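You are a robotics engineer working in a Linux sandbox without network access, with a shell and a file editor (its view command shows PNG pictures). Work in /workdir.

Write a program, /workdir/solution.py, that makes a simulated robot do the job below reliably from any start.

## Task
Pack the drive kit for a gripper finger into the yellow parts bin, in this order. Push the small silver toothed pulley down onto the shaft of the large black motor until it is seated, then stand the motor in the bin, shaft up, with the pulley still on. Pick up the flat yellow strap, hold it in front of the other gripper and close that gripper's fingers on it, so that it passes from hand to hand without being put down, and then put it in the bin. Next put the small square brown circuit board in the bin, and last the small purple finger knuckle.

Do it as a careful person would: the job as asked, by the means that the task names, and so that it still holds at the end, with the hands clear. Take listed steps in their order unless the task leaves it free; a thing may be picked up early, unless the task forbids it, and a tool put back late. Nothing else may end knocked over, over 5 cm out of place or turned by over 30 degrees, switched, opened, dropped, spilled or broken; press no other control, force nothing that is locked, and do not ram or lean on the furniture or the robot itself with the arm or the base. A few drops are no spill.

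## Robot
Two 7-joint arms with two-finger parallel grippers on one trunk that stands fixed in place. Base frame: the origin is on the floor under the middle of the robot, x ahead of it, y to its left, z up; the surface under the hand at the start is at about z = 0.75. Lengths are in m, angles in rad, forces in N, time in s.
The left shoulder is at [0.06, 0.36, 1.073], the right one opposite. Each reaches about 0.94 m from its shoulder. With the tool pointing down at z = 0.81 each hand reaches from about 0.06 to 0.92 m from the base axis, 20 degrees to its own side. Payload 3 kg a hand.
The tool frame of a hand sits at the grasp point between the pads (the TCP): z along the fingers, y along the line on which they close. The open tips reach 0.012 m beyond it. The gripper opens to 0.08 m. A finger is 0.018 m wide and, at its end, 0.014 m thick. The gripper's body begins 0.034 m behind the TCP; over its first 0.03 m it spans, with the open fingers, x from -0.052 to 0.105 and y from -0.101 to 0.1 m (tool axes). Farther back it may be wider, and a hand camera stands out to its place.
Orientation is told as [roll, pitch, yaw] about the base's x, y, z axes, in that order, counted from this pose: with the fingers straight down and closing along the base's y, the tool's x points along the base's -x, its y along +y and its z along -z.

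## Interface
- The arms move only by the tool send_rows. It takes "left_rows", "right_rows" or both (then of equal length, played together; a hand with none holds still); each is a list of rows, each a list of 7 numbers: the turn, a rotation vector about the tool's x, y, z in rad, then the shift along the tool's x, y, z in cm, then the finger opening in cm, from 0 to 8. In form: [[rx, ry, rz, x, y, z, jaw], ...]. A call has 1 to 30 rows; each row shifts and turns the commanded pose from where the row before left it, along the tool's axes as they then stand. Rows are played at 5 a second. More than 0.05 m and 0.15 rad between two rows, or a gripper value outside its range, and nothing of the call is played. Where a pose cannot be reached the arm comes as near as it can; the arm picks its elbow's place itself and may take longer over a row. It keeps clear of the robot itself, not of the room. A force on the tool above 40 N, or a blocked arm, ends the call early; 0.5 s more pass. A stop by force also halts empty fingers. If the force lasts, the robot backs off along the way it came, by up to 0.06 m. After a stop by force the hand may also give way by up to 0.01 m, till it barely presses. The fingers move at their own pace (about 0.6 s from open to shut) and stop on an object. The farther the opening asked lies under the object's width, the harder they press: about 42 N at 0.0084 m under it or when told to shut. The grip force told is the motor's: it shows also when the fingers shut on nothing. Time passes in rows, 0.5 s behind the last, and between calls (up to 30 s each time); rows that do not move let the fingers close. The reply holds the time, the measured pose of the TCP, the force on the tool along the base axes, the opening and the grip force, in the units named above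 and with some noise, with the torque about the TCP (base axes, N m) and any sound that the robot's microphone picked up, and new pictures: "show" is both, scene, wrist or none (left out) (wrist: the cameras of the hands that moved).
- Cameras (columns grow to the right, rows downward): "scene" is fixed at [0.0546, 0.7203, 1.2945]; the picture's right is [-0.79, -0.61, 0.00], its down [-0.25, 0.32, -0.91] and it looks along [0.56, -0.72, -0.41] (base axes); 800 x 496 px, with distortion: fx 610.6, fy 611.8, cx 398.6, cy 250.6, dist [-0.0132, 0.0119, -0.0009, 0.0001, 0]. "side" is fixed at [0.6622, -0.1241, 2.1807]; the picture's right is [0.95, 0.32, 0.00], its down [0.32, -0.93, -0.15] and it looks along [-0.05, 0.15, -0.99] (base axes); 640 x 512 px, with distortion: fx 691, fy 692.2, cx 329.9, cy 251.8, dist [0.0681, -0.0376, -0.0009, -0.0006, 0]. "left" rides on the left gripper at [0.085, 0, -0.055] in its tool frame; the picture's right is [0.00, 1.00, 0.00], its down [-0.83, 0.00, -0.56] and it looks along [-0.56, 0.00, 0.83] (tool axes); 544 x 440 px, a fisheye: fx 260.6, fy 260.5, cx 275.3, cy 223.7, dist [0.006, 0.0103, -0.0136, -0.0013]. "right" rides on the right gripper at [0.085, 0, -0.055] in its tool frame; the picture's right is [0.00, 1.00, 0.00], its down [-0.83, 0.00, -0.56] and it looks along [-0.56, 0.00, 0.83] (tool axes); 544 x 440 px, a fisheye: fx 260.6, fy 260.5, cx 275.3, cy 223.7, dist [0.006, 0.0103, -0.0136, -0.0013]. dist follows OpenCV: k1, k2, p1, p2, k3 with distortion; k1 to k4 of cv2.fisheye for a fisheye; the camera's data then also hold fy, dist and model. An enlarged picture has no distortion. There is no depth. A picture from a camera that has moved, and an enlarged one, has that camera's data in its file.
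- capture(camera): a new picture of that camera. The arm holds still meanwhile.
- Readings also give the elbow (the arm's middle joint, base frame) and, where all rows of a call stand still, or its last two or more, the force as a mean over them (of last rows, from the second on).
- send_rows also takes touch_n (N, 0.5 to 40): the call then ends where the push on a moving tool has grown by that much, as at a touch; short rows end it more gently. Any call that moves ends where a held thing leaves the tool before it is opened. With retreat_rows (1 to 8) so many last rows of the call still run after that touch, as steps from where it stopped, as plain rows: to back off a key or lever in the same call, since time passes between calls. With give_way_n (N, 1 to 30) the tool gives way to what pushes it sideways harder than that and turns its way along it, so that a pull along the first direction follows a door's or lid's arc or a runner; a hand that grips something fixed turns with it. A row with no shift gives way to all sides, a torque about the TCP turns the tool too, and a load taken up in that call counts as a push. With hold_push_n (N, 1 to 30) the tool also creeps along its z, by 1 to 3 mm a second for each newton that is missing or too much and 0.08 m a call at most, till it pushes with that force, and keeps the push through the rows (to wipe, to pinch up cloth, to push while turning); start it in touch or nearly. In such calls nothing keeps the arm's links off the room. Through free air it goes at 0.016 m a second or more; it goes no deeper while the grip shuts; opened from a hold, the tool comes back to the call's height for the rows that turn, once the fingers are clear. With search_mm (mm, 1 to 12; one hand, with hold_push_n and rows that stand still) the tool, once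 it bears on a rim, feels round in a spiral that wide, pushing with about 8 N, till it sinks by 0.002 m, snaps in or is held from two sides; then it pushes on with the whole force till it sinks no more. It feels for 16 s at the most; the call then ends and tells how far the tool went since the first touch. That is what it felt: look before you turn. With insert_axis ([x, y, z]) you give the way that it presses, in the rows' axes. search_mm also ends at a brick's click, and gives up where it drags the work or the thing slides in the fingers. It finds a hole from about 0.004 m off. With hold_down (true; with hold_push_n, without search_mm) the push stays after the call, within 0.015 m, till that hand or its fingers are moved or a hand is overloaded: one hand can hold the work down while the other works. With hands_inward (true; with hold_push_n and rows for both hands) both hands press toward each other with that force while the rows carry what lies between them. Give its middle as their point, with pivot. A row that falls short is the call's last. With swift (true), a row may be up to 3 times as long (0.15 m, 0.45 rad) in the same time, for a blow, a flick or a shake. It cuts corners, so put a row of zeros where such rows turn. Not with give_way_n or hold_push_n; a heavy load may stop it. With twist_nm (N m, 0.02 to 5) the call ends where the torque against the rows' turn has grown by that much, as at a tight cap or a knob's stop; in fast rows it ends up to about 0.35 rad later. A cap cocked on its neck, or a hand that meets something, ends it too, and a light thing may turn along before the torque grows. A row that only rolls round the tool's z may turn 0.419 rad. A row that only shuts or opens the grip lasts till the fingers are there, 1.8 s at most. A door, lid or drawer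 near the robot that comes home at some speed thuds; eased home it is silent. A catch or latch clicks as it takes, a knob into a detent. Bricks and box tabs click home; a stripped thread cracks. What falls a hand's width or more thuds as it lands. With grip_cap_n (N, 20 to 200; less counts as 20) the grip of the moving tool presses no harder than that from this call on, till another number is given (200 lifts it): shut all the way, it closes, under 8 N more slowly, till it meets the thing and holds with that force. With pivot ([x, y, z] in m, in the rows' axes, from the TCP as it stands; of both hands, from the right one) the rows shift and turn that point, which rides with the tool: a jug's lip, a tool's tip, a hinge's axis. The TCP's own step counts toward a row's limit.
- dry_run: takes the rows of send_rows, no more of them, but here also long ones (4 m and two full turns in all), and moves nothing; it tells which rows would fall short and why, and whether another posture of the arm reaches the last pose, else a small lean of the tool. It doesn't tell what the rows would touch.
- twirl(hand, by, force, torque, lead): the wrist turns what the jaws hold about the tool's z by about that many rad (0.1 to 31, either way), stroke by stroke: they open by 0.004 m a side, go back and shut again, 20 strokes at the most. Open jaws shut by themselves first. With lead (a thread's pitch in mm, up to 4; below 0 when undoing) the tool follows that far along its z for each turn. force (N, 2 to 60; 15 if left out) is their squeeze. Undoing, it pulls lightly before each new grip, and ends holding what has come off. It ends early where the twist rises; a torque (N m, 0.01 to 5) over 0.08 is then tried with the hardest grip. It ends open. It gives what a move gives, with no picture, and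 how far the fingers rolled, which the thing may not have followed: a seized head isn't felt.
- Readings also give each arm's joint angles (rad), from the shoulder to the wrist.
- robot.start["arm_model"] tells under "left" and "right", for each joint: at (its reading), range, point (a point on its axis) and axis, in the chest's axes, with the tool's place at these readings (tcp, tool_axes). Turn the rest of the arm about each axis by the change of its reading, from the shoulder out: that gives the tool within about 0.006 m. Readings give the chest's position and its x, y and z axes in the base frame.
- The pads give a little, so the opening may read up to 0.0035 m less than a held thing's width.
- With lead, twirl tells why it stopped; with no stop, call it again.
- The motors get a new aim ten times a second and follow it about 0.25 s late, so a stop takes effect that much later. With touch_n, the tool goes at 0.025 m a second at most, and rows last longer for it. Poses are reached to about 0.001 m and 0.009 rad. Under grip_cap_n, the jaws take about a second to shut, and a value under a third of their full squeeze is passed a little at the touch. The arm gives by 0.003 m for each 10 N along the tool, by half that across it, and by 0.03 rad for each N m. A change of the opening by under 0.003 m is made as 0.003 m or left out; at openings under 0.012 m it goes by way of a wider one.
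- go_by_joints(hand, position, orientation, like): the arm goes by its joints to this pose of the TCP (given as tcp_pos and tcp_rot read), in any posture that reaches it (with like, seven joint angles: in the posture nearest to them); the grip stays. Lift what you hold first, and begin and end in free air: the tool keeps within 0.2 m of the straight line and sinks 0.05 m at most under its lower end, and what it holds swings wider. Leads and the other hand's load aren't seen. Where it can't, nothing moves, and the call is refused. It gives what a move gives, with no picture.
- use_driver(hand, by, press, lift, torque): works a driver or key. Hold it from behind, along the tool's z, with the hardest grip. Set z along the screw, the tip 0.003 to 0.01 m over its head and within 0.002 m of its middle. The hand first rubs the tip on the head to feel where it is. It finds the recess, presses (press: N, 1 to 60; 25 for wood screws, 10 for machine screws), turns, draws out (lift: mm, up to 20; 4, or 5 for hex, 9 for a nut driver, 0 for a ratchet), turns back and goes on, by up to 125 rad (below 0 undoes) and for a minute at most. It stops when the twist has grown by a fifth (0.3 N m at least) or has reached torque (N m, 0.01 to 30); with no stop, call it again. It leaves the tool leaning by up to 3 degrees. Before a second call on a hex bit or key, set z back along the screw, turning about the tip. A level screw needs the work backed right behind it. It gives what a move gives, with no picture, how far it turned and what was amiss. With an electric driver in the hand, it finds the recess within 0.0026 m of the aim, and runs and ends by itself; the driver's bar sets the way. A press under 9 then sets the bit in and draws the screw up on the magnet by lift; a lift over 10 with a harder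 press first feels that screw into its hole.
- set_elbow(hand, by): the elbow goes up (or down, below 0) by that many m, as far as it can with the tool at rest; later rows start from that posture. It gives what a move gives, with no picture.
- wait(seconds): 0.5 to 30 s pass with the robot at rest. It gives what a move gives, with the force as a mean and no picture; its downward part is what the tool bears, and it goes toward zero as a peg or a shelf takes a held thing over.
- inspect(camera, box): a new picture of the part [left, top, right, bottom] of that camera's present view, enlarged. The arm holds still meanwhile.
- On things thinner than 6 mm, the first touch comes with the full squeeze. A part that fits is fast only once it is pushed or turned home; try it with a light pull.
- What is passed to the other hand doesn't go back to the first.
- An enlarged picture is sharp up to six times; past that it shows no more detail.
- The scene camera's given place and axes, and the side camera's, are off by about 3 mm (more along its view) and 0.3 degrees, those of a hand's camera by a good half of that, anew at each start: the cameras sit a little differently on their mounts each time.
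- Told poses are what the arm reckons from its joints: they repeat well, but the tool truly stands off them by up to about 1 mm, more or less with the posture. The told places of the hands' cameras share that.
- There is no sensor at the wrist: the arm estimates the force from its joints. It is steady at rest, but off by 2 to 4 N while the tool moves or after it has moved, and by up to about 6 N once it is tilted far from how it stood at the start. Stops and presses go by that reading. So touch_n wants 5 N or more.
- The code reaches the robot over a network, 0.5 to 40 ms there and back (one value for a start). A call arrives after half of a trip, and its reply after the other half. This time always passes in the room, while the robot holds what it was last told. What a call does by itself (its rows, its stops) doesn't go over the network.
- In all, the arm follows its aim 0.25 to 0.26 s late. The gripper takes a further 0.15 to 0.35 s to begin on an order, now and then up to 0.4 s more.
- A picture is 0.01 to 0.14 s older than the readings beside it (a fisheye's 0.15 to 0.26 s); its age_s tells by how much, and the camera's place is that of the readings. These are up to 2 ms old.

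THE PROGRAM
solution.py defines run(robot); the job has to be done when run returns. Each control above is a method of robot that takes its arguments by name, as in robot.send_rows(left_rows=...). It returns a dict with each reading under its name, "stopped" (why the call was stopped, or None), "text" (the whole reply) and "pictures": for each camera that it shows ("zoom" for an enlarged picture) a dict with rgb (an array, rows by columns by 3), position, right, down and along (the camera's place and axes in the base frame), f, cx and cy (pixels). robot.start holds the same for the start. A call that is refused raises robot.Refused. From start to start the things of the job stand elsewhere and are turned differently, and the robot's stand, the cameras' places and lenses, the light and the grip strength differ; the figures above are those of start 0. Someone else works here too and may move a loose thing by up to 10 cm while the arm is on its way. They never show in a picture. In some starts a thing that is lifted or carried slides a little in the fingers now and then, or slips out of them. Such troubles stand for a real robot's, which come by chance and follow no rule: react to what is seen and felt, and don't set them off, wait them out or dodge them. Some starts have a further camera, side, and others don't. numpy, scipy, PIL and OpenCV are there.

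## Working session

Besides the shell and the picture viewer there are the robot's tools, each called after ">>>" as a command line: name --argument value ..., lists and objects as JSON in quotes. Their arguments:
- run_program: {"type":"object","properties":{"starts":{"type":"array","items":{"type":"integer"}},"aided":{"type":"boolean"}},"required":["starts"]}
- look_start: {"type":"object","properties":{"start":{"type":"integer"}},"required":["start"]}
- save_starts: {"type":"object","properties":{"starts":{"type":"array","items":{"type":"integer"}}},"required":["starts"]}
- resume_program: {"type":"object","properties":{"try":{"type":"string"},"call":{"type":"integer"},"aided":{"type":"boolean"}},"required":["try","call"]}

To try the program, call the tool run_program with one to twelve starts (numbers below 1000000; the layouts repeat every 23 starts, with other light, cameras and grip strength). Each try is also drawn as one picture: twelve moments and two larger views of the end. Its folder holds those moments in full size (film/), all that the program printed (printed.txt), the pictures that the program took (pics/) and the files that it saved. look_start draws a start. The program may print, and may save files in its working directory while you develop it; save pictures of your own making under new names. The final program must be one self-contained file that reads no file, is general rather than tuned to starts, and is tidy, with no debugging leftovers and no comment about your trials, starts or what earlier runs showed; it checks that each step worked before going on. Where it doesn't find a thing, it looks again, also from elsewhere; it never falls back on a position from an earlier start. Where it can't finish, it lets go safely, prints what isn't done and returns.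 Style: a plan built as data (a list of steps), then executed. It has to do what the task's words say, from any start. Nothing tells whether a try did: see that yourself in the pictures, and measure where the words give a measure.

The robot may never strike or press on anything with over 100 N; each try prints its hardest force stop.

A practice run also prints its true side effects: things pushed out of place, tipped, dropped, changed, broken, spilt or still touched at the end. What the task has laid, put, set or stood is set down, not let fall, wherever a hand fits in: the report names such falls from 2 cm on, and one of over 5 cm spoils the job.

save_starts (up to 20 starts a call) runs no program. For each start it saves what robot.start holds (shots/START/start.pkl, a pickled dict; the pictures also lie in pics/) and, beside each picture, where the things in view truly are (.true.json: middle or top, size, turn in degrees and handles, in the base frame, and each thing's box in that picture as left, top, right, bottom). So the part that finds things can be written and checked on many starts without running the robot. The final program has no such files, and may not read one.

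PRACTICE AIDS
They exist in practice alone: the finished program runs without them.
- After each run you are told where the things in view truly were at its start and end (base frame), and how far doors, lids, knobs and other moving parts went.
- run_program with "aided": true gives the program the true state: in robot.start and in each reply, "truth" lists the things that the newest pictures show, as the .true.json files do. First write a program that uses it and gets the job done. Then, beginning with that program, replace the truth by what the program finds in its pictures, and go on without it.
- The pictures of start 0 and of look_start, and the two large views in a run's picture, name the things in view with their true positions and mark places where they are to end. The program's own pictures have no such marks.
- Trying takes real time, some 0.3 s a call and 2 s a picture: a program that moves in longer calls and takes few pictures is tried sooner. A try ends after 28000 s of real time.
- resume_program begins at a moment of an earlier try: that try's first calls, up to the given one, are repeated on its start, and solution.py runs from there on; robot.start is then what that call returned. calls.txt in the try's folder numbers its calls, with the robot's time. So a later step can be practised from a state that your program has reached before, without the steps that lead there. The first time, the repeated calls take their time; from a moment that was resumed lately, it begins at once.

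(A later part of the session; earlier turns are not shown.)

View /workdir/v/a.png

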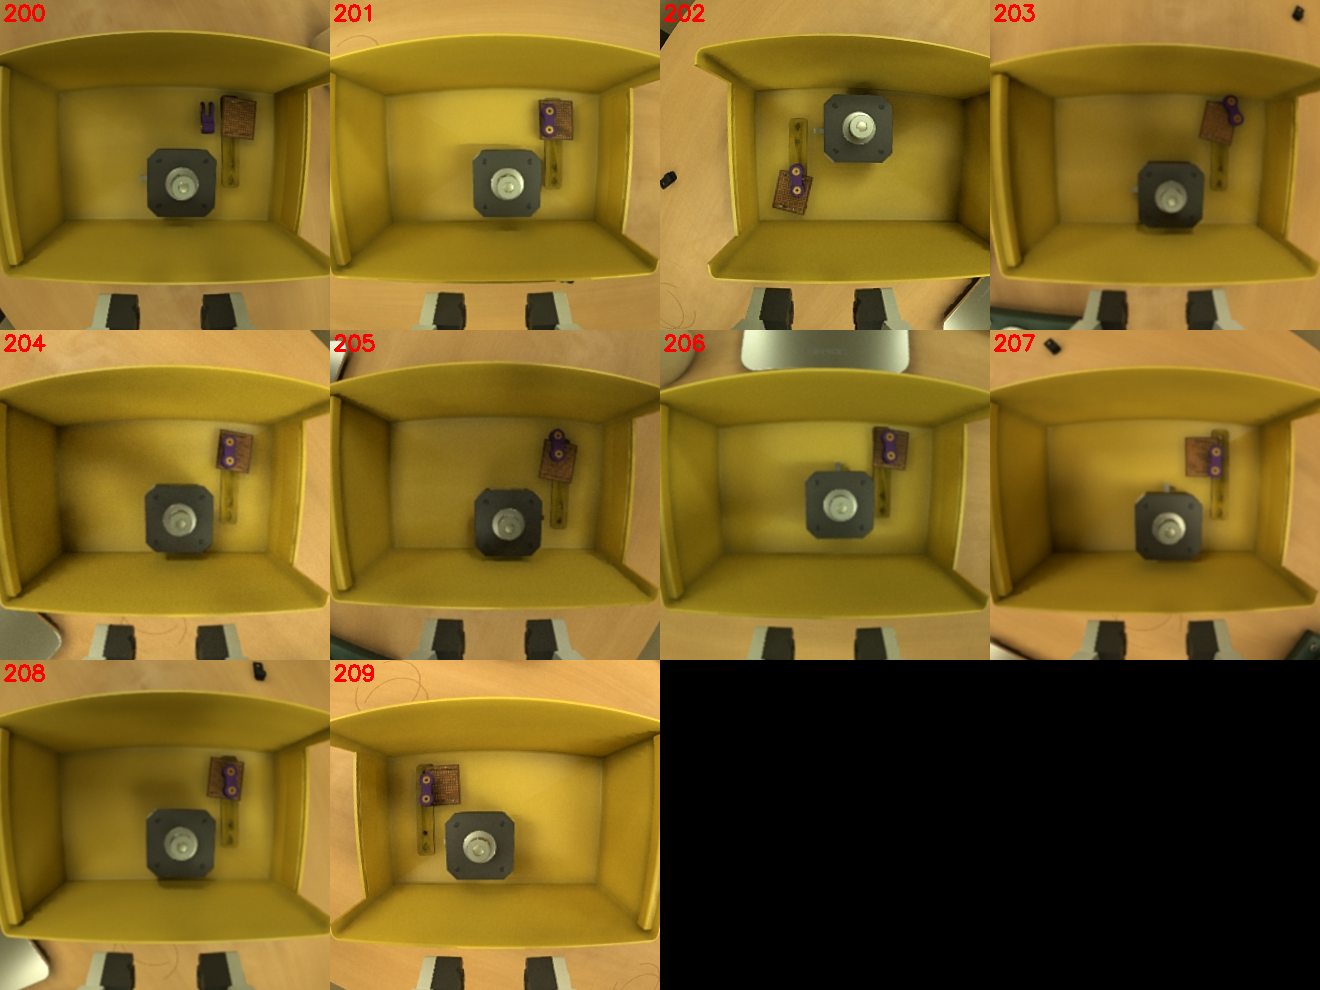

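View /workdir/runs/021_start208/film.png

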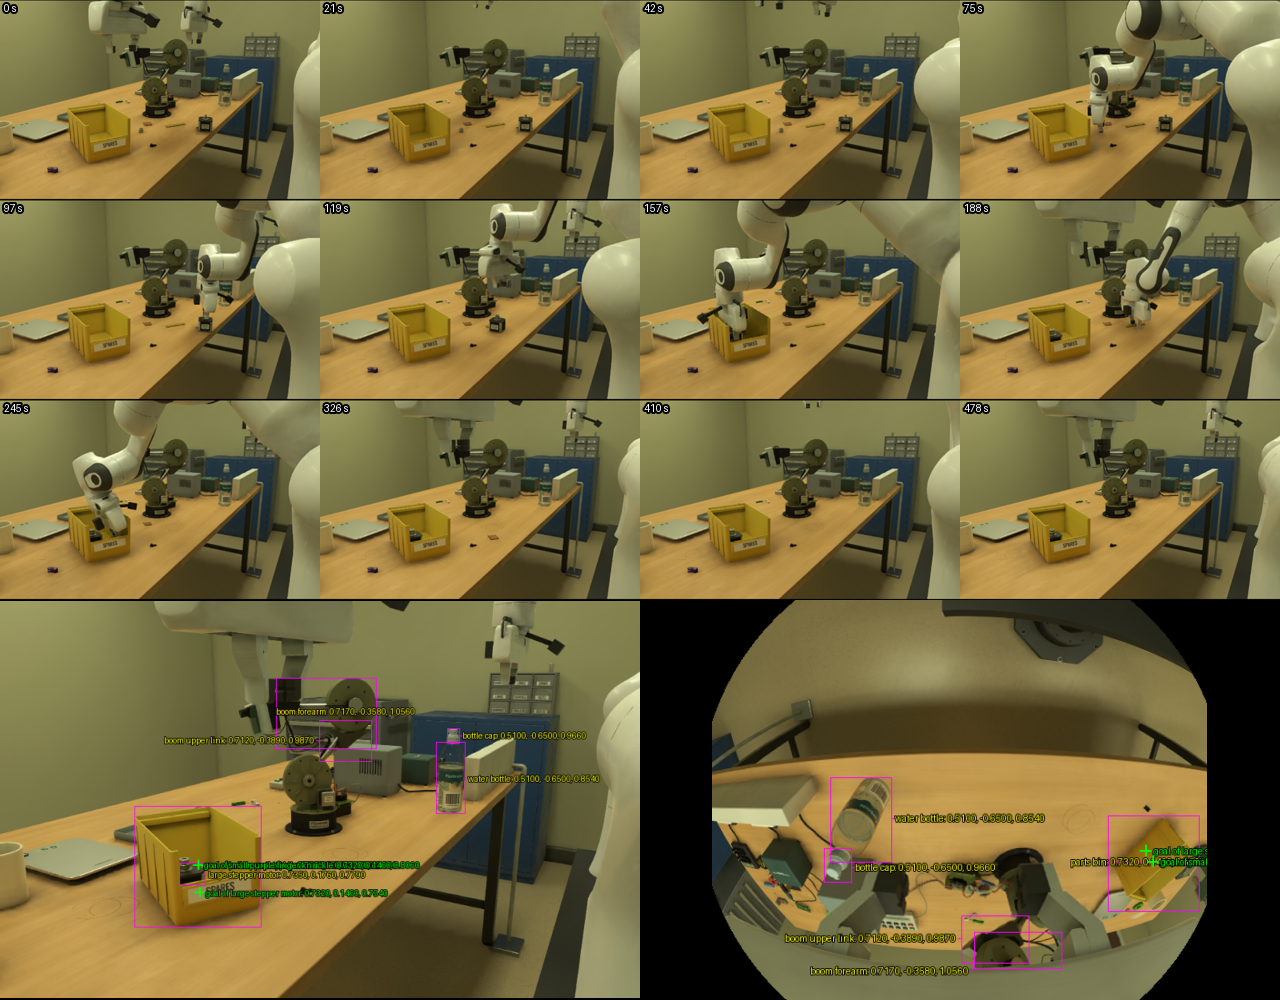

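```bash
cd /workdir; ls; cmp solution.py v/good_021.py && echo same; wc -l src/*.py solution.py; ls runs | tail -15
```

```text
__pycache__
build.sh
pics
prog.py
runs
shots
solution.py
src
start0
tools
v
same
   304 src/a_base.py
   310 src/b_view.py
   338 src/c_room.py
   458 src/d_job.py
  1410 solution.py
  2820 total
020_start111
020_start112
020_start113
020_start18
020_start5
021_start200
021_start201
021_start202
021_start203
021_start204
021_start205
021_start206
021_start207
021_start208
021_start209
```

```bash
cd /workdir; cat src/a_base.py
```

```text
"""Pack the drive kit for a gripper finger into the yellow parts bin.

The hand cameras first survey the bench, which gives a map of the obstacles and
the places of the parts. The steps of PLAN then run one after another. Each
looks again just before it acts, checks its result and is repeated if need be.

Frames are 4 x 4 matrices. A thing's own frame lies in the middle of its foot,
with z up and x along its length. Units are m, rad and N.
"""
import copy
import itertools

import cv2
import numpy as np
from scipy import ndimage, optimize
from scipy.spatial.transform import Rotation

PLAN = [
    ("survey the bench", "survey", ()),
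    ("slide the pulley onto the motor's shaft", "slide_pulley_on", ()),
    ("press the pulley home", "press_pulley", ()),
    ("stand the motor in the bin", "pack", ("motor",)),
    ("pass the strap from hand to hand", "hand_over", ("strap",)),
    ("put the strap in the bin", "pack", ("strap",)),
    ("put the circuit board in the bin", "pack", ("board",)),
    ("put the knuckle in the bin", "pack", ("knuckle",)),
]
ATTEMPTS = 8

TABLE = 0.75
SIZE = {
    "bin": (0.147, 0.232, 0.125),
    "motor": (0.057, 0.057, 0.051),
    "pulley": (0.0177, 0.0177, 0.016),
    "strap": (0.094, 0.018, 0.004),
    "board": (0.034, 0.040, 0.004),
    "knuckle": (0.032, 0.014, 0.012),
}
BIN_FLOOR = 0.004
BIN_FRONT = 0.072      # height of the low wall, at the bin's -y end
PLATE_TOP = 0.0492     # the motor's grey face
BOSS_RADIUS = 0.0134   # the bright disc round the motor's shaft
BOSS_TOP = 0.0507
SEAT = 0.052           # height of the pulley's foot when it is home
SHAFT_TOP = 0.0672

# The room that each thing takes, as boxes (low corner, high corner).
BOXES = {name: [((-x / 2, -y / 2, 0), (x / 2, y / 2, z))] for name, (x, y, z) in SIZE.items()}
BOXES["motor"].append(((-0.009, -0.009, 0), (0.009, 0.009, SHAFT_TOP)))
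BOXES["bin"] = [
    ((-0.075, -0.117, 0), (-0.070, 0.117, 0.125)),
    ((0.070, -0.117, 0), (0.075, 0.117, 0.125)),
    ((-0.075, 0.112, 0), (0.075, 0.117, 0.125)),
    ((-0.075, 0.102, 0.108), (0.075, 0.117, 0.125)),
    ((-0.075, -0.117, 0), (0.075, -0.111, BIN_FRONT)),
    ((-0.075, -0.117, 0), (-0.061, -0.111, 0.125)),
    ((0.061, -0.117, 0), (0.075, -0.111, 0.125)),
]

FINGERTIP = 0.012  # how far the tips reach beyond the TCP
OPEN = 0.08
HOVER = 0.10       # height over a grasp from which the hand looks and descends
LOW = 0.04         # height at which a thing is shifted about on the bench
SHALLOW = 0.003    # a thing that lies less deep between the pads is gripped anew
DETOUR = 2.5       # cost of shifting a thing on the bench before it is taken for good
ROOMY = 0.025      # clearance wanted in free travel
TIGHT = 0.005      # least clearance accepted close to things

# Survey poses (x, |y|, z, yaw, pitch; in degrees), mirrored for the two hands.
SURVEY = [(0.36, 0.20, 1.28, 0, 0), (0.45, 0.60, 1.28, 0, 0), (0.64, 0.42, 1.28, 45, 0), (0.78, 0.40, 1.28, 170, 20),
          (0.76, 0.17, 1.28, 180, 20), (0.66, 0.18, 1.26, 100, 0), (0.50, 0.20, 1.30, 90, 0), (0.56, 0.17, 1.22, 0, 0)]
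ELSEWHERE = (-0.03, 0.05, 0, -20, 0)  # added to them in every second survey
PARK = (0.34, 0.46, 1.12)             # (x, |y|, z) of an idle hand
HOLD = (0.11, 0.20, 1.05)             # the same for one with a load, x counted from the bench's edge
MEETING = (0.11, 0, 1.02)             # where a thing passes from hand to hand, x counted likewise


class Trouble(Exception):
    """A step did not go as it should and has to be taken up again."""


# ---------------------------------------------------------------- geometry

FINGERS_DOWN = np.diag([-1.0, 1.0, -1.0, 1.0])


def frame(x=0.0, y=0.0, z=0.0, yaw=0.0, pitch=0.0, roll=0.0):
    result = np.eye(4)
    result[:3, :3] = Rotation.from_euler("xyz", (roll, pitch, yaw)).as_matrix()
    result[:3, 3] = x, y, z
    return result


def tool(*place, **turn):
    """A tool frame. At yaw 0 its camera is on the -x side; pitch raises the camera."""
    return frame(*place, **turn) @ FINGERS_DOWN


def raised(pose, height):
    return frame(z=height) @ pose


def inverse(pose):
    return np.linalg.inv(pose)


def about(point, motion):
    """A motion that turns about this point instead of the origin."""
    return frame(*point) @ motion @ inverse(frame(*point))


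def alike(pose, other, distance, angle):
    return np.linalg.norm((pose - other)[:3, 3]) < distance and turn_between(pose, other) < angle


def turn_between(pose, other):
    return Rotation.from_matrix(pose[:3, :3].T @ other[:3, :3]).magnitude()


def carry(pose, points):
    """Points given in a frame, as they lie in that frame's parent."""
    return np.asarray(points) @ pose[:3, :3].T + pose[:3, 3]


def yaw_of(pose):
    return np.arctan2(pose[1, 0], pose[0, 0])


def standing(pose, floor=TABLE):
    """The level frame on the floor under a pose."""
    return frame(*pose[:2, 3], floor, yaw=yaw_of(pose))


def grid(*axes):
    return np.stack(np.meshgrid(*axes, indexing="ij"), -1)


def prism(outline, y_range, spacing=0.008):
    """Points on the surface of a quadrilateral in (x, z) that is drawn out along y."""
    a, b, c, d = np.array(outline, float)
    lengths = np.linalg.norm([b - a, c - d], axis=1).max(), np.linalg.norm(d - a), np.ptp(y_range)
    share = grid(*[np.linspace(0, 1, int(np.ceil(n / spacing)) + 1) for n in lengths]).reshape(-1, 3)
    u, v, w = share[((share == 0) | (share == 1)).any(1)].T[..., None]
    xz = (1 - v) * (a + u * (b - a)) + v * (d + u * (c - d))
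    return np.column_stack([xz[:, 0], y_range[0] + w * (y_range[1] - y_range[0]), xz[:, 1]])


def block(low, high, **options):
    outline = [(low[0], low[2]), (high[0], low[2]), (high[0], high[2]), (low[0], high[2])]
    return prism(outline, (low[1], high[1]), **options)


def box_distance(points, low, high):
    outside = np.maximum(np.subtract(low, points), np.subtract(points, high))
    return np.linalg.norm(np.maximum(outside, 0), axis=-1)


SURFACE = {name: np.vstack([block(*box) for box in boxes]) for name, boxes in BOXES.items()}

GRIPPER = np.vstack([
    prism([(-0.020, -0.034), (0.020, -0.034), (0.032, -0.100), (-0.032, -0.100)], (-0.104, 0.104)),  # body
    block((-0.054, -0.018, -0.095), (-0.025, 0.018, -0.047)),                                        # its box
    prism([(0.099, -0.048), (0.114, -0.070), (0.092, -0.085), (0.076, -0.063)], (-0.014, 0.014)),    # camera
    prism([(0.028, -0.093), (0.088, -0.068), (0.088, -0.079), (0.028, -0.104)], (-0.005, 0.005)),    # its stalk
    block((-0.014, -0.104, -0.127), (0.014, 0.104, -0.100)),                                         # connector
    block((-0.044, -0.092, -0.155), (0.044, 0.092, -0.108)),                                         # flange
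    block((-0.042, -0.042, -0.260), (0.042, 0.042, -0.160)),                                         # last joint
])


def hand_points(opening, load=None):
    """The surface of a hand in its tool frame, with the load (name, frame) that it holds."""
    finger = np.vstack([block((-0.009, 0, -0.010), (0.009, 0.014, FINGERTIP)),
                        block((-0.0105, 0, -0.034), (0.0105, 0.026, -0.015))]) + (0, opening / 2, 0)
    held = [carry(load[1], SURFACE[load[0]])] if load else []
    return np.vstack([GRIPPER, finger, finger * (1, -1, 1), *held])


def grip_depth(load):
    """How far a load reaches in between the pads."""
    name, held = load
    points = carry(held, block(*BOXES[name][0], spacing=0.001))
    return FINGERTIP - points[abs(points[:, 0]) < 0.009, 2].min(initial=FINGERTIP)


# ---------------------------------------------------------------- the arms

class Arm:
    """One arm: its last readings, what it holds, and a model of its joints."""

    def __init__(self, name, start):
        model = start["arm_model"][name]
        chest = np.eye(4)
        chest[:3, :3], chest[:3, 3] = np.transpose(start["chest axes"]), start["chest position"]
        self.name = name
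        self.side = 1 if name == "left" else -1
        self.zero, self.range = np.array(model["at"]), np.array(model["range"])
        self.points = carry(chest, model["point"])
        self.axes = np.array(model["axis"]) @ chest[:3, :3].T
        self.axes /= np.linalg.norm(self.axes, axis=1, keepdims=True)
        self.note(start)
        self.zero_pose = self.pose
        self.jaw = OPEN
        self.load = None
        self.tint, self.mount = None, np.zeros(3)

    def note(self, reply):
        """Take over the readings that a reply holds for this arm."""
        if f"{self.name}_tcp_pos" in reply:
            self.pose = tool(*reply[f"{self.name}_tcp_pos"], *reply[f"{self.name}_tcp_rot"][::-1])
            self.joints = np.array(reply[f"{self.name}_joint angles"])
            self.width = reply[f"{self.name}_grip_width"]
            self.force = np.array(reply[f"{self.name}_force"])

    def surface(self):
        return hand_points(max(self.jaw, self.width), self.load)

    def azimuth(self, position):
        return np.arctan2(position[..., 1] - self.points[0, 1], position[..., 0] - self.points[0, 0])

    def coordinates(self, poses):
        """Poses as (x, y, z, tilt about x, tilt about y, spin), the spin within the wrist's range."""
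        turn = (poses @ FINGERS_DOWN)[..., :3, :3]
        axis = np.cross((0, 0, 1), turn[..., 2])
        angle = np.arccos(np.clip(turn[..., 2, 2], -1, 1))
        tilt = axis / np.sinc(angle / np.pi)[..., None]
        rest = Rotation.from_rotvec(-tilt).as_matrix() @ turn
        middle = self.azimuth(poses[..., :3, 3]) + self.side * self.range[6].mean()
        spin = middle + (np.arctan2(rest[..., 1, 0], rest[..., 0, 0]) - middle + np.pi) % (2 * np.pi) - np.pi
        return np.concatenate([poses[..., :3, 3], tilt[..., :2], spin[..., None]], -1)

    def path(self, stops, stride=0.035):
        """The poses, a row apart, that lead through these coordinates, resting a row at each."""
        steps, last = [], self.coordinates(self.pose)
        for stop in stops:
            way = stop - last
            count = max(np.linalg.norm(way[:3]) / stride, (np.linalg.norm(way[3:5]) + abs(way[5])) / 0.12)
            if count > 0.01:
                steps += [*np.linspace(last, stop, int(np.ceil(count)) + 1)[1:], stop]
            last = stop
        steps = np.array(steps or [last])
        poses = np.tile(np.eye(4), (len(steps), 1, 1))
        tilt = Rotation.from_rotvec(np.pad(steps[:, 3:5], ((0, 0), (0, 1))))
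        poses[:, :3, :3] = (tilt * Rotation.from_rotvec(np.outer(steps[:, 5], (0, 0, 1)))).as_matrix()
        poses[:, :3, 3] = steps[:, :3]
        return poses @ FINGERS_DOWN

    def forward(self, joints):
        """For rows of joint angles: a point on each joint's axis, the axes, and the tool frame."""
        motion = np.tile(np.eye(4), (len(joints), 1, 1))
        points, axes = [], []
        for point, axis, angle in zip(self.points, self.axes, (joints - self.zero).T):
            points.append(motion[:, :3, :3] @ point + motion[:, :3, 3])
            axes.append(motion[:, :3, :3] @ axis)
            cross = np.cross(np.eye(3), axis)
            step = np.tile(np.eye(4), (len(joints), 1, 1))
            step[:, :3, :3] += np.sin(angle)[:, None, None] * cross + (1 - np.cos(angle))[:, None, None] * cross @ cross
            step[:, :3, 3] = point - step[:, :3, :3] @ point
            motion = motion @ step
        return np.stack(points, 1), np.stack(axes, 1), motion @ self.zero_pose

    def solve(self, joints, goals, rounds):
        """Move rows of joint angles toward their goals; also tells which have arrived."""
        for remaining in range(rounds, -1, -1):
            points, axes, poses = self.forward(joints)
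            turn = Rotation.from_matrix(goals[:, :3, :3] @ poses[:, :3, :3].transpose(0, 2, 1)).as_rotvec()
            error = np.hstack([goals[:, :3, 3] - poses[:, :3, 3], 0.3 * turn])
            if not remaining:
                return joints, np.linalg.norm(error, axis=1) < 0.002
            effect = np.concatenate([np.cross(axes, poses[:, None, :3, 3] - points), 0.3 * axes], 2)
            step = (effect @ np.linalg.solve(effect.transpose(0, 2, 1) @ effect + 1e-4 * np.eye(6), error[..., None]))[..., 0]
            step /= np.maximum(1, np.abs(step).max(1, keepdims=True) / 0.4)
            joints = np.clip(joints + step, self.range[:, 0] + 0.05, self.range[:, 1] - 0.05)

    def postures(self, goals):
        """Elbow-up joint angles for these poses, and their strain: 0 if easy, infinite if out of reach."""
        goals = np.array(goals)
        place = self.coordinates(goals)
        joints = np.tile((0, 0.3, 0, 1.9, 0, 0.9, 0.0), (len(goals), 1))
        joints[:, 0] = -self.side * self.azimuth(place)
        joints[:, 6] = joints[:, 0] + self.side * place[:, 5]
        joints, arrived = self.solve(joints, goals, 12)
        slack = np.minimum(joints - self.range[:, 0], self.range[:, 1] - joints).min(1)
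        strain = np.maximum(0, 1 - slack / 0.5) + np.maximum(0, 1.1 - joints[:, 3]) * 2
        return joints, np.where(arrived & (slack > 0.12) & (joints[:, 3] > 0.6), strain, np.inf)

    def track(self, path):
        """The joint angles along a path from where the arm is, or None if it cannot follow."""
        joints, result = self.joints[None], []
        for pose in path:
            joints, arrived = self.solve(joints, pose[None], 3)
            if not arrived[0]:
                return None
            result.append(joints[0])
        return np.array(result)

    def forearm(self, joints):
        """Middles of balls, 0.06 m in radius, that cover the forearm and the wrist."""
        points, axes, _ = self.forward(joints)
        elbow, wrist, across = points[:, 3], points[:, 5], axes[:, 5]
        line = [wrist + share * (elbow - wrist) for share in (0, 0.15, 0.3, 0.5, 0.7)]
        return np.stack(line + [p + s * 0.035 * across for p in line[:3] for s in (-1, 1)], 1)
```

```bash
cd /workdir; cat src/b_view.py
```

```text
# ---------------------------------------------------------------- pictures

FINGER_ROW = 285                # in a hand camera's whole picture, the fingers hide what is below this row
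BODY_EDGE = (0.02, 0, -0.032)   # in the tool's frame: past this edge the gripper's body hides a load


def ramp(value, zero, one):
    return np.clip((value - zero) / (one - zero), 0, 1)


class View:
    """A hand camera's picture, whole or enlarged, with its colours taken relative to the bench's."""

    def __init__(self, picture, tint=None, correction=(0, 0, 0)):
        self.position = np.add(picture["position"], correction)
        self.axes = np.array([picture["right"], picture["down"], picture["along"]])
        self.f = picture["f"]
        self.scale = np.array([picture["f"], picture.get("fy", picture["f"])])
        self.centre = np.array([picture["cx"], picture["cy"]])
        self.fisheye = picture["dist"] if picture.get("model") == "fisheye" else None
        self.size = np.array(picture["rgb"].shape[1::-1])
        self.limit = self.size - 1 if self.fisheye is None else np.array([self.size[0] - 1, FINGER_ROW])
        red, green, blue = np.log(cv2.GaussianBlur(picture["rgb"].astype(np.float32), (0, 0), 0.7) + 4).transpose(2, 0, 1)
        if tint is None:
            pixels = self.project(grid(np.arange(0.45, 0.85, 0.01), np.arange(-0.4, 0.4, 0.01), [TABLE]))
            u, v = pixels[self.shows(pixels)].astype(int).T
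            tint = np.median((red - green)[v, u]), np.median((blue - green)[v, u])
        self.tint = tint
        self.known = {}
        self.red, self.blue = red - green - tint[0], blue - green - tint[1]
        bench = (abs(self.red) < 0.05) & (abs(self.blue) < 0.12)
        self.light = green - np.median(green[bench] if bench.mean() > 0.05 else green)

    def project(self, points):
        x, y, z = np.moveaxis((points - self.position) @ self.axes.T, -1, 0)
        if self.fisheye is None:
            spread = 1 / np.maximum(z, 1e-4)
        else:
            radius = np.maximum(np.hypot(x, y), 1e-9)
            angle = np.arctan2(radius, z)
            spread = np.polyval([*self.fisheye[::-1], 1], np.minimum(angle, 1.3) ** 2) * angle / radius
        return self.centre + self.scale * np.stack([x * spread, y * spread], -1)

    def shows(self, pixels):
        """Whether these pixels lie in the picture, clear of the fingers."""
        return ((pixels >= 0) & (pixels <= self.limit)).all(-1)

    def read(self, image, points):
        """The values of an image of this view where it shows these points; 0 outside it."""
        return sample(image, self.project(points))

    def looks(self, kind):
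        """How much each pixel has this kind of look, from 0 to 1 (but for "bright" and "dark")."""
            self.known[kind] = LOOKS[kind](self.red, self.blue, self.light).astype(np.float32)
        return self.known[kind]


LOOKS = {
    "bench": lambda red, blue, light: ramp(abs(red), 0.11, 0.05) * ramp(abs(blue), 0.32, 0.18) * ramp(light, -0.9, -0.6),
    "shaded bench": lambda red, blue, light: ramp(abs(red), 0.15, 0.07) * ramp(abs(blue), 0.45, 0.25) * ramp(light, -1.3, -0.9),
    "yellow": lambda red, blue, light: ramp(blue, -0.15, -0.5) * ramp(abs(red), 0.25, 0.15) * ramp(light, -1.7, -1.2),
    "brown": lambda red, blue, light: ramp(red, 0.035, 0.095) * ramp(blue, 0.25, 0.1) * ramp(blue, -0.6, -0.4),
    "purple": lambda red, blue, light: ramp(blue, 0.1, 0.45) * ramp(red + 0.2 * blue, -0.1, 0.0),
    "grey": lambda red, blue, light: ramp(red, -0.05, -0.19) * ramp(blue, -0.05, 0.1),
    "silver": lambda red, blue, light: ramp(red, -0.05, -0.19) * ramp(blue, -0.05, 0.1) * ramp(light, -1.0, -0.6),
    "bright": lambda red, blue, light: light / 0.6,
    "dark": lambda red, blue, light: -light / 0.6,
}


def sample(image, pixels):
    """An image's values at these pixels; 0 outside it."""
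    return ndimage.map_coordinates(image, np.moveaxis(pixels[..., ::-1], -1, 0), order=1)


def bench_extent(views):
    """The near and far corners (x, y) of the bench's top."""
    spots = grid(np.arange(0.1, 1.4, 0.01), np.arange(-1.2, 1.2, 0.01), [TABLE])[:, :, 0]
    votes = sum(view.read(view.looks("bench"), spots) for view in views) > len(views) / 4
    labels, _ = ndimage.label(ndimage.binary_opening(votes, np.ones((5, 5))))
    top = spots[labels == np.bincount(labels[labels > 0]).argmax()][:, :2]
    return top.min(0) + 0.01, top.max(0) - 0.01


# ---------------------------------------------------------------- finding things

def circle(radius, z, x=0.0):
    angles = np.arange(32) * np.pi / 16
    return np.column_stack([x + radius * np.cos(angles), radius * np.sin(angles), np.full(32, z)])


def corners(name):
    x, y, z = SIZE[name]
    return grid((-x / 2, x / 2), (-y / 2, y / 2), (0, z)).reshape(-1, 3)


MOTOR_PLATE = np.array([(sx * a, sy * b, PLATE_TOP) for sx in (-1, 1) for sy in (-1, 1)
                        for a, b in ((0.0277, 0.0195), (0.0195, 0.0277))])
PULLEY_TOP, PULLEY_BORE = circle(0.0087, 0.016), circle(0.004, 0.016)
STRAP = np.vstack([circle(0.004, z, x) + (0, y, 0) for x in (-0.043, 0.043) for y in (-0.0047, 0.0047) for z in (0, 0.004)])
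KNUCKLE = np.vstack([circle(0.007, z, x) for x in (-0.009, 0.009) for z in (0, 0.012)])

# The outlines by which a thing is measured on the bench: points whose hull shows in a picture, and the look inside it.
OUTLINES = {
    "bin": [(corners("bin"), "yellow")],
    "motor": [(MOTOR_PLATE, "grey"), (circle(BOSS_RADIUS, BOSS_TOP), "bright")],
    "pulley": [(PULLEY_TOP, "silver"), (PULLEY_BORE, "dark")],
    "strap": [(STRAP, "yellow")],
    "board": [(corners("board"), "brown")],
    "knuckle": [(KNUCKLE, "purple")],
}
# The edges by which it is measured between the fingers, whatever lies behind it.
EDGES = {
    "pulley": [PULLEY_TOP, PULLEY_BORE, np.vstack([PULLEY_TOP, circle(0.0087, 0)])],
    "strap": [STRAP, STRAP, *[circle(0.0023, 0.004, x) for x in (-0.039, -0.0234, 0.0234, 0.039)]],
    "board": [np.maximum(corners("board"), (-1, -1, 0.0022))],
    "knuckle": [KNUCKLE, *[circle(0.0036, 0.012, x) for x in (-0.009, 0.009)]],
}
SYMMETRY = {"bin": 2, "motor": 4, "pulley": 36, "strap": 2, "board": 2, "knuckle": 2}


def spot(name, views, low, high, floor=TABLE):
    """Candidates for a thing between two corners (x, y), best first, as (score, frame).

    The views are laid over each other as seen from straight above, at the height of the thing's
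    top; a candidate is where its shape has its colour within and bare bench round about.
    """
    points, kind = OUTLINES[name][0]
    cell = 0.004 if name == "bin" else 0.002
    height = BIN_FRONT - 0.01 if name == "bin" else points[:, 2].max()
    spots = grid(np.arange(low[0], high[0], cell), np.arange(low[1], high[1], cell), [floor + height])[:, :, 0]
    pixels = [view.project(spots) for view in views]
    count = np.maximum(sum(view.shows(px) for view, px in zip(views, pixels)), min(3, len(views)))
    own, around = [(sum(sample(view.looks(look), px) * view.shows(px) for view, px in zip(views, pixels)) / count)
                   .astype(np.float32) for look in (kind, "shaded bench")]
    if name == "bin":
        own = ramp(own, 0.65, 0.9)  # its tall walls overlap only where it truly stands
    half = int(np.linalg.norm(points[:, :2], axis=1).max() / cell) + 9
    yaws = np.arange(0, 2 * np.pi / SYMMETRY[name] - 1e-6, np.pi / 18)
    scores = []
    for yaw in yaws:
        shape = np.zeros((2 * half + 1, 2 * half + 1), np.uint8)
        hull = cv2.convexHull((carry(frame(yaw=yaw), points)[:, 1::-1] / cell + half).round().astype(np.int32))
        outside = ndimage.distance_transform_edt(cv2.fillConvexPoly(shape, hull, 1) == 0)
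        ring = (outside > 2) & (outside < 7)
        inner, ring_own, ring_bare = [cv2.filter2D(image, -1, mask / np.float32(mask.sum()), borderType=cv2.BORDER_CONSTANT)
                                      for image, mask in ((own, shape), (own, ring), (around, ring))]
        scores.append((inner - ring_own) * (0.3 + 0.7 * ring_bare))
    best = np.max(scores, 0)
    peaks = np.argwhere((best == ndimage.maximum_filter(best, half)) & (best > 0.08))
    found = [(best[i, j], frame(*spots[i, j, :2], floor, yaws[np.argmax(np.array(scores)[:, i, j])])) for i, j in peaks]
    return sorted(found, key=lambda candidate: -candidate[0])[:4]


def contrast(view, points, kind, band):
    """How clearly a view shows the hull of these points as an edge, judged over a band that wide.

    The inside should have this kind of look; without a kind, any change of colour counts.
    """
    hull = cv2.convexHull(view.project(points).astype(np.float32))[:, 0].astype(float)
    sides = np.roll(hull, -1, 0) - hull
    lengths = np.linalg.norm(sides, axis=1) + 1e-9
    along = (np.arange(96) + 0.5) / 96 * lengths.sum()
    side = np.searchsorted(np.cumsum(lengths), along)
    direction = sides[side] / lengths[side, None]
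    edge = hull[side] + direction * (along - (np.cumsum(lengths) - lengths)[side])[:, None]
    reach = max(1.5, band * view.f / np.linalg.norm(points.mean(0) - view.position))
    outward = direction[:, ::-1] * (1, -1) * reach * np.array([0.2, 0.6, 1.0])[:, None, None]
    images = [view.looks(kind)] if kind else [view.light, view.red, view.blue]
    steps = np.array([(sample(image, edge - outward) - sample(image, edge + outward)).mean(0) for image in images])
    step = steps[0] if kind else np.tanh(np.linalg.norm(steps.T * (2, 4, 3), axis=1))
    shown = view.shows(edge - outward[-1]) & view.shows(edge + outward[-1])
    return np.clip(step, -1, 1) * shown, shown


def match(name, views, pose, band):
    """How well the views show the thing's outlines at this pose, from 0 to 1."""
    parts = [contrast(view, carry(pose, points), kind, band) for view in views for points, kind in OUTLINES[name]]
    steps, shown = np.sum(parts, (0, 2))
    return steps / max(shown, 48 * len(OUTLINES[name]))


def climb(score, starts, bands):
    """The lengths that make score(lengths, band) highest, as (score, lengths).

    They are sought from the best few starts, and from the coarse bands to the fine.
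    """
    results = []
    for best in sorted(np.array(starts, float), key=lambda start: score(start, bands[0]))[-3:]:
        for band in bands:
            result = optimize.minimize(lambda lengths: -score(lengths, band), best, method="Nelder-Mead",
                                       options={"initial_simplex": best + band * np.eye(len(best) + 1, len(best), -1),
                                                "xatol": band / 20, "fatol": 1e-3})
            best = result.x
        results.append((-result.fun, best))
    return max(results, key=lambda result: result[0])


def nudged(name, pose, lengths):
    """A standing thing's frame, shifted by two lengths and turned till its end has gone the third."""
    return pose @ frame(*lengths[:2], yaw=2 * lengths[2] / max(SIZE[name][:2]))


def refine(name, views, guess, bands):
    """Shift and turn a standing thing till its outlines fit. Gives (match, frame)."""
    fit, best = climb(lambda lengths, band: match(name, views, nudged(name, guess, lengths), band), [(0, 0, 0)], bands)
    return fit, nudged(name, guess, best)


def refine_held(view, pose, load):
    """A load's frame in the tool's, as the hand's own camera shows it. Gives (match, frame)."""
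    name, held = load
    lever = max(0.02, SIZE[name][0] / 2)
    view.limit[1] = min(view.limit[1], view.project(carry(pose, BODY_EDGE))[1])

    def slid(lengths):
        return about((0, 0, 0.008), frame(*lengths[:3], *lengths[3:] / lever)) @ held

    def score(lengths, band):
        parts = [contrast(view, carry(pose @ slid(lengths), points), None, band) for points in EDGES[name]]
        steps, shown = np.mean(parts, (0, 2))
        return steps / max(shown, 0.5) - 2000 * np.square(lengths[[0, 1, 3]]).sum()

    swings = int(0.17 * lever / 0.0015)
    starts = grid((-0.002, 0, 0.002), [0], np.arange(-2, 5) * 0.0015, [0], np.arange(-swings, swings + 1) * 0.0015)
    fit, best = climb(score, starts.reshape(-1, 5), (0.0016, 0.0008, 0.0004))
    return fit, slid(best)


# The outline that a finger's dark pad shows to the hand's camera, with the jaws wide open.
PAD = np.array([(6.6, 40, 11.4), (6.6, 50.4, 11.1), (6.6, 50.9, -2.9), (-10.8, 49.6, -4.1), (-10.8, 41.4, -3.5),
                (-6.6, 40.6, -6.2), (-6.6, 40.2, 11.2)]) / 1000


def mount_error(view, pose):
    """How far a camera truly sits from its told place, in the tool's axes, judged by the open fingers."""
    view = copy.copy(view)
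    view.limit = view.size - 1
    return climb(lambda error, band: sum(contrast(view, carry(pose, pad - error), "dark", band)[0].mean()
                                         for pad in (PAD, PAD * (1, -1, 1))), [(0, 0, 0)], (0.003, 0.001))[1]


def face_bin(views, pose):
    """Turn a bin's frame so that -y is its open end, where the views see past the low wall."""
    gap = grid(np.linspace(-0.045, 0.045, 7), [-0.114], np.linspace(BIN_FRONT + 0.02, 0.115, 3)).reshape(-1, 3)

    def openness(candidate):
        pixels = [view.project(carry(candidate, gap)) for view in views]
        return sum((view.shows(px) * (1 - sample(view.looks("yellow"), px))).sum() for view, px in zip(views, pixels))

    return max(pose, pose @ frame(yaw=np.pi), key=openness)


def find(name, views):
    """The frame of a thing on the bench as the survey's views show it, or None."""
    found = []
    for score, guess in spot(name, views, (0.3, -0.6), (0.95, 0.62)):
        fit, pose = refine(name, views, guess, (0.008, 0.003) if name == "bin" else (0.003,))
        found.append((score + fit, face_bin(views, pose) if name == "bin" else pose))
    score, pose = max(found, key=lambda candidate: candidate[0], default=(0, None))
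    return pose if score > 0.5 else None


def bin_stays(view, pose):
    """Whether the yellow in a view still has the outline that the bin would have at this pose."""
    ground = carry(pose, grid(*[np.arange(-0.36, 0.36, 0.005)] * 2, [0.0])).reshape(-1, 3)
    ground = ground[view.shows(view.project(ground))]
    yellow, bench = [view.read(view.looks(kind), ground) for kind in ("yellow", "bench")]
    solids = np.array([*BOXES["bin"], ((-0.074, -0.117, 0), (0.074, 0.117, BIN_FRONT))])

    def misfit(lengths):
        local = inverse(nudged("bin", pose, lengths))
        eye = carry(local, view.position)
        spans = np.sort((solids - eye)[..., None] / (carry(local, ground) - eye).T, 1)
        hidden = (spans[:, 0].max(1) < spans[:, 1].min(1)).any(0)
        return np.where(hidden, bench, yellow).sum() / max(yellow.sum(), 1)

    if misfit((0, 0, 0)) < 0.085:
        return True
    fit, best = climb(lambda lengths, _: -misfit(lengths), [(0, 0, 0)], (0.015,))
    return fit > -0.25 and np.linalg.norm(best) < 0.01


def shows_pulley_on(view, motor):
    """Whether a close view shows the pulley's top round the end of the motor's shaft."""
    def score(shift, band):
        return contrast(view, carry(motor @ frame(*shift, SEAT), PULLEY_TOP), None, band)[0].mean()

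    fit, shift = climb(score, [(0, 0)], (0.001, 0.0005))
    return fit > 0.42 and np.linalg.norm(shift) < 0.0025


def shows_strap_at(view, pose):
    """Whether a close view shows the strap, which is darker than the bin's floor, at about this pose."""
    def score(lengths, band):
        return np.tanh(6 * contrast(view, carry(nudged("strap", pose, lengths), STRAP), "dark", band)[0]).mean()

    starts = grid(np.linspace(-0.015, 0.015, 5), np.linspace(-0.021, 0.021, 15), np.linspace(-0.012, 0.012, 7))
    return climb(score, starts.reshape(-1, 3), (0.003, 0.0015))[0] > 0.6


def shows_colour_in(view, pose, name):
    """Whether a good share of a thing's colour shows on the floor of the bin at this pose."""
    cell = 0.002
    floor = carry(pose, grid(np.arange(-0.068, 0.069, cell), np.arange(-0.108, 0.109, cell), [2 * BIN_FLOOR]))
    area = (view.read(view.looks(OUTLINES[name][0][1]), floor) * view.shows(view.project(floor))).sum() * cell ** 2
    return area > 0.25 * SIZE[name][0] * SIZE[name][1]
```

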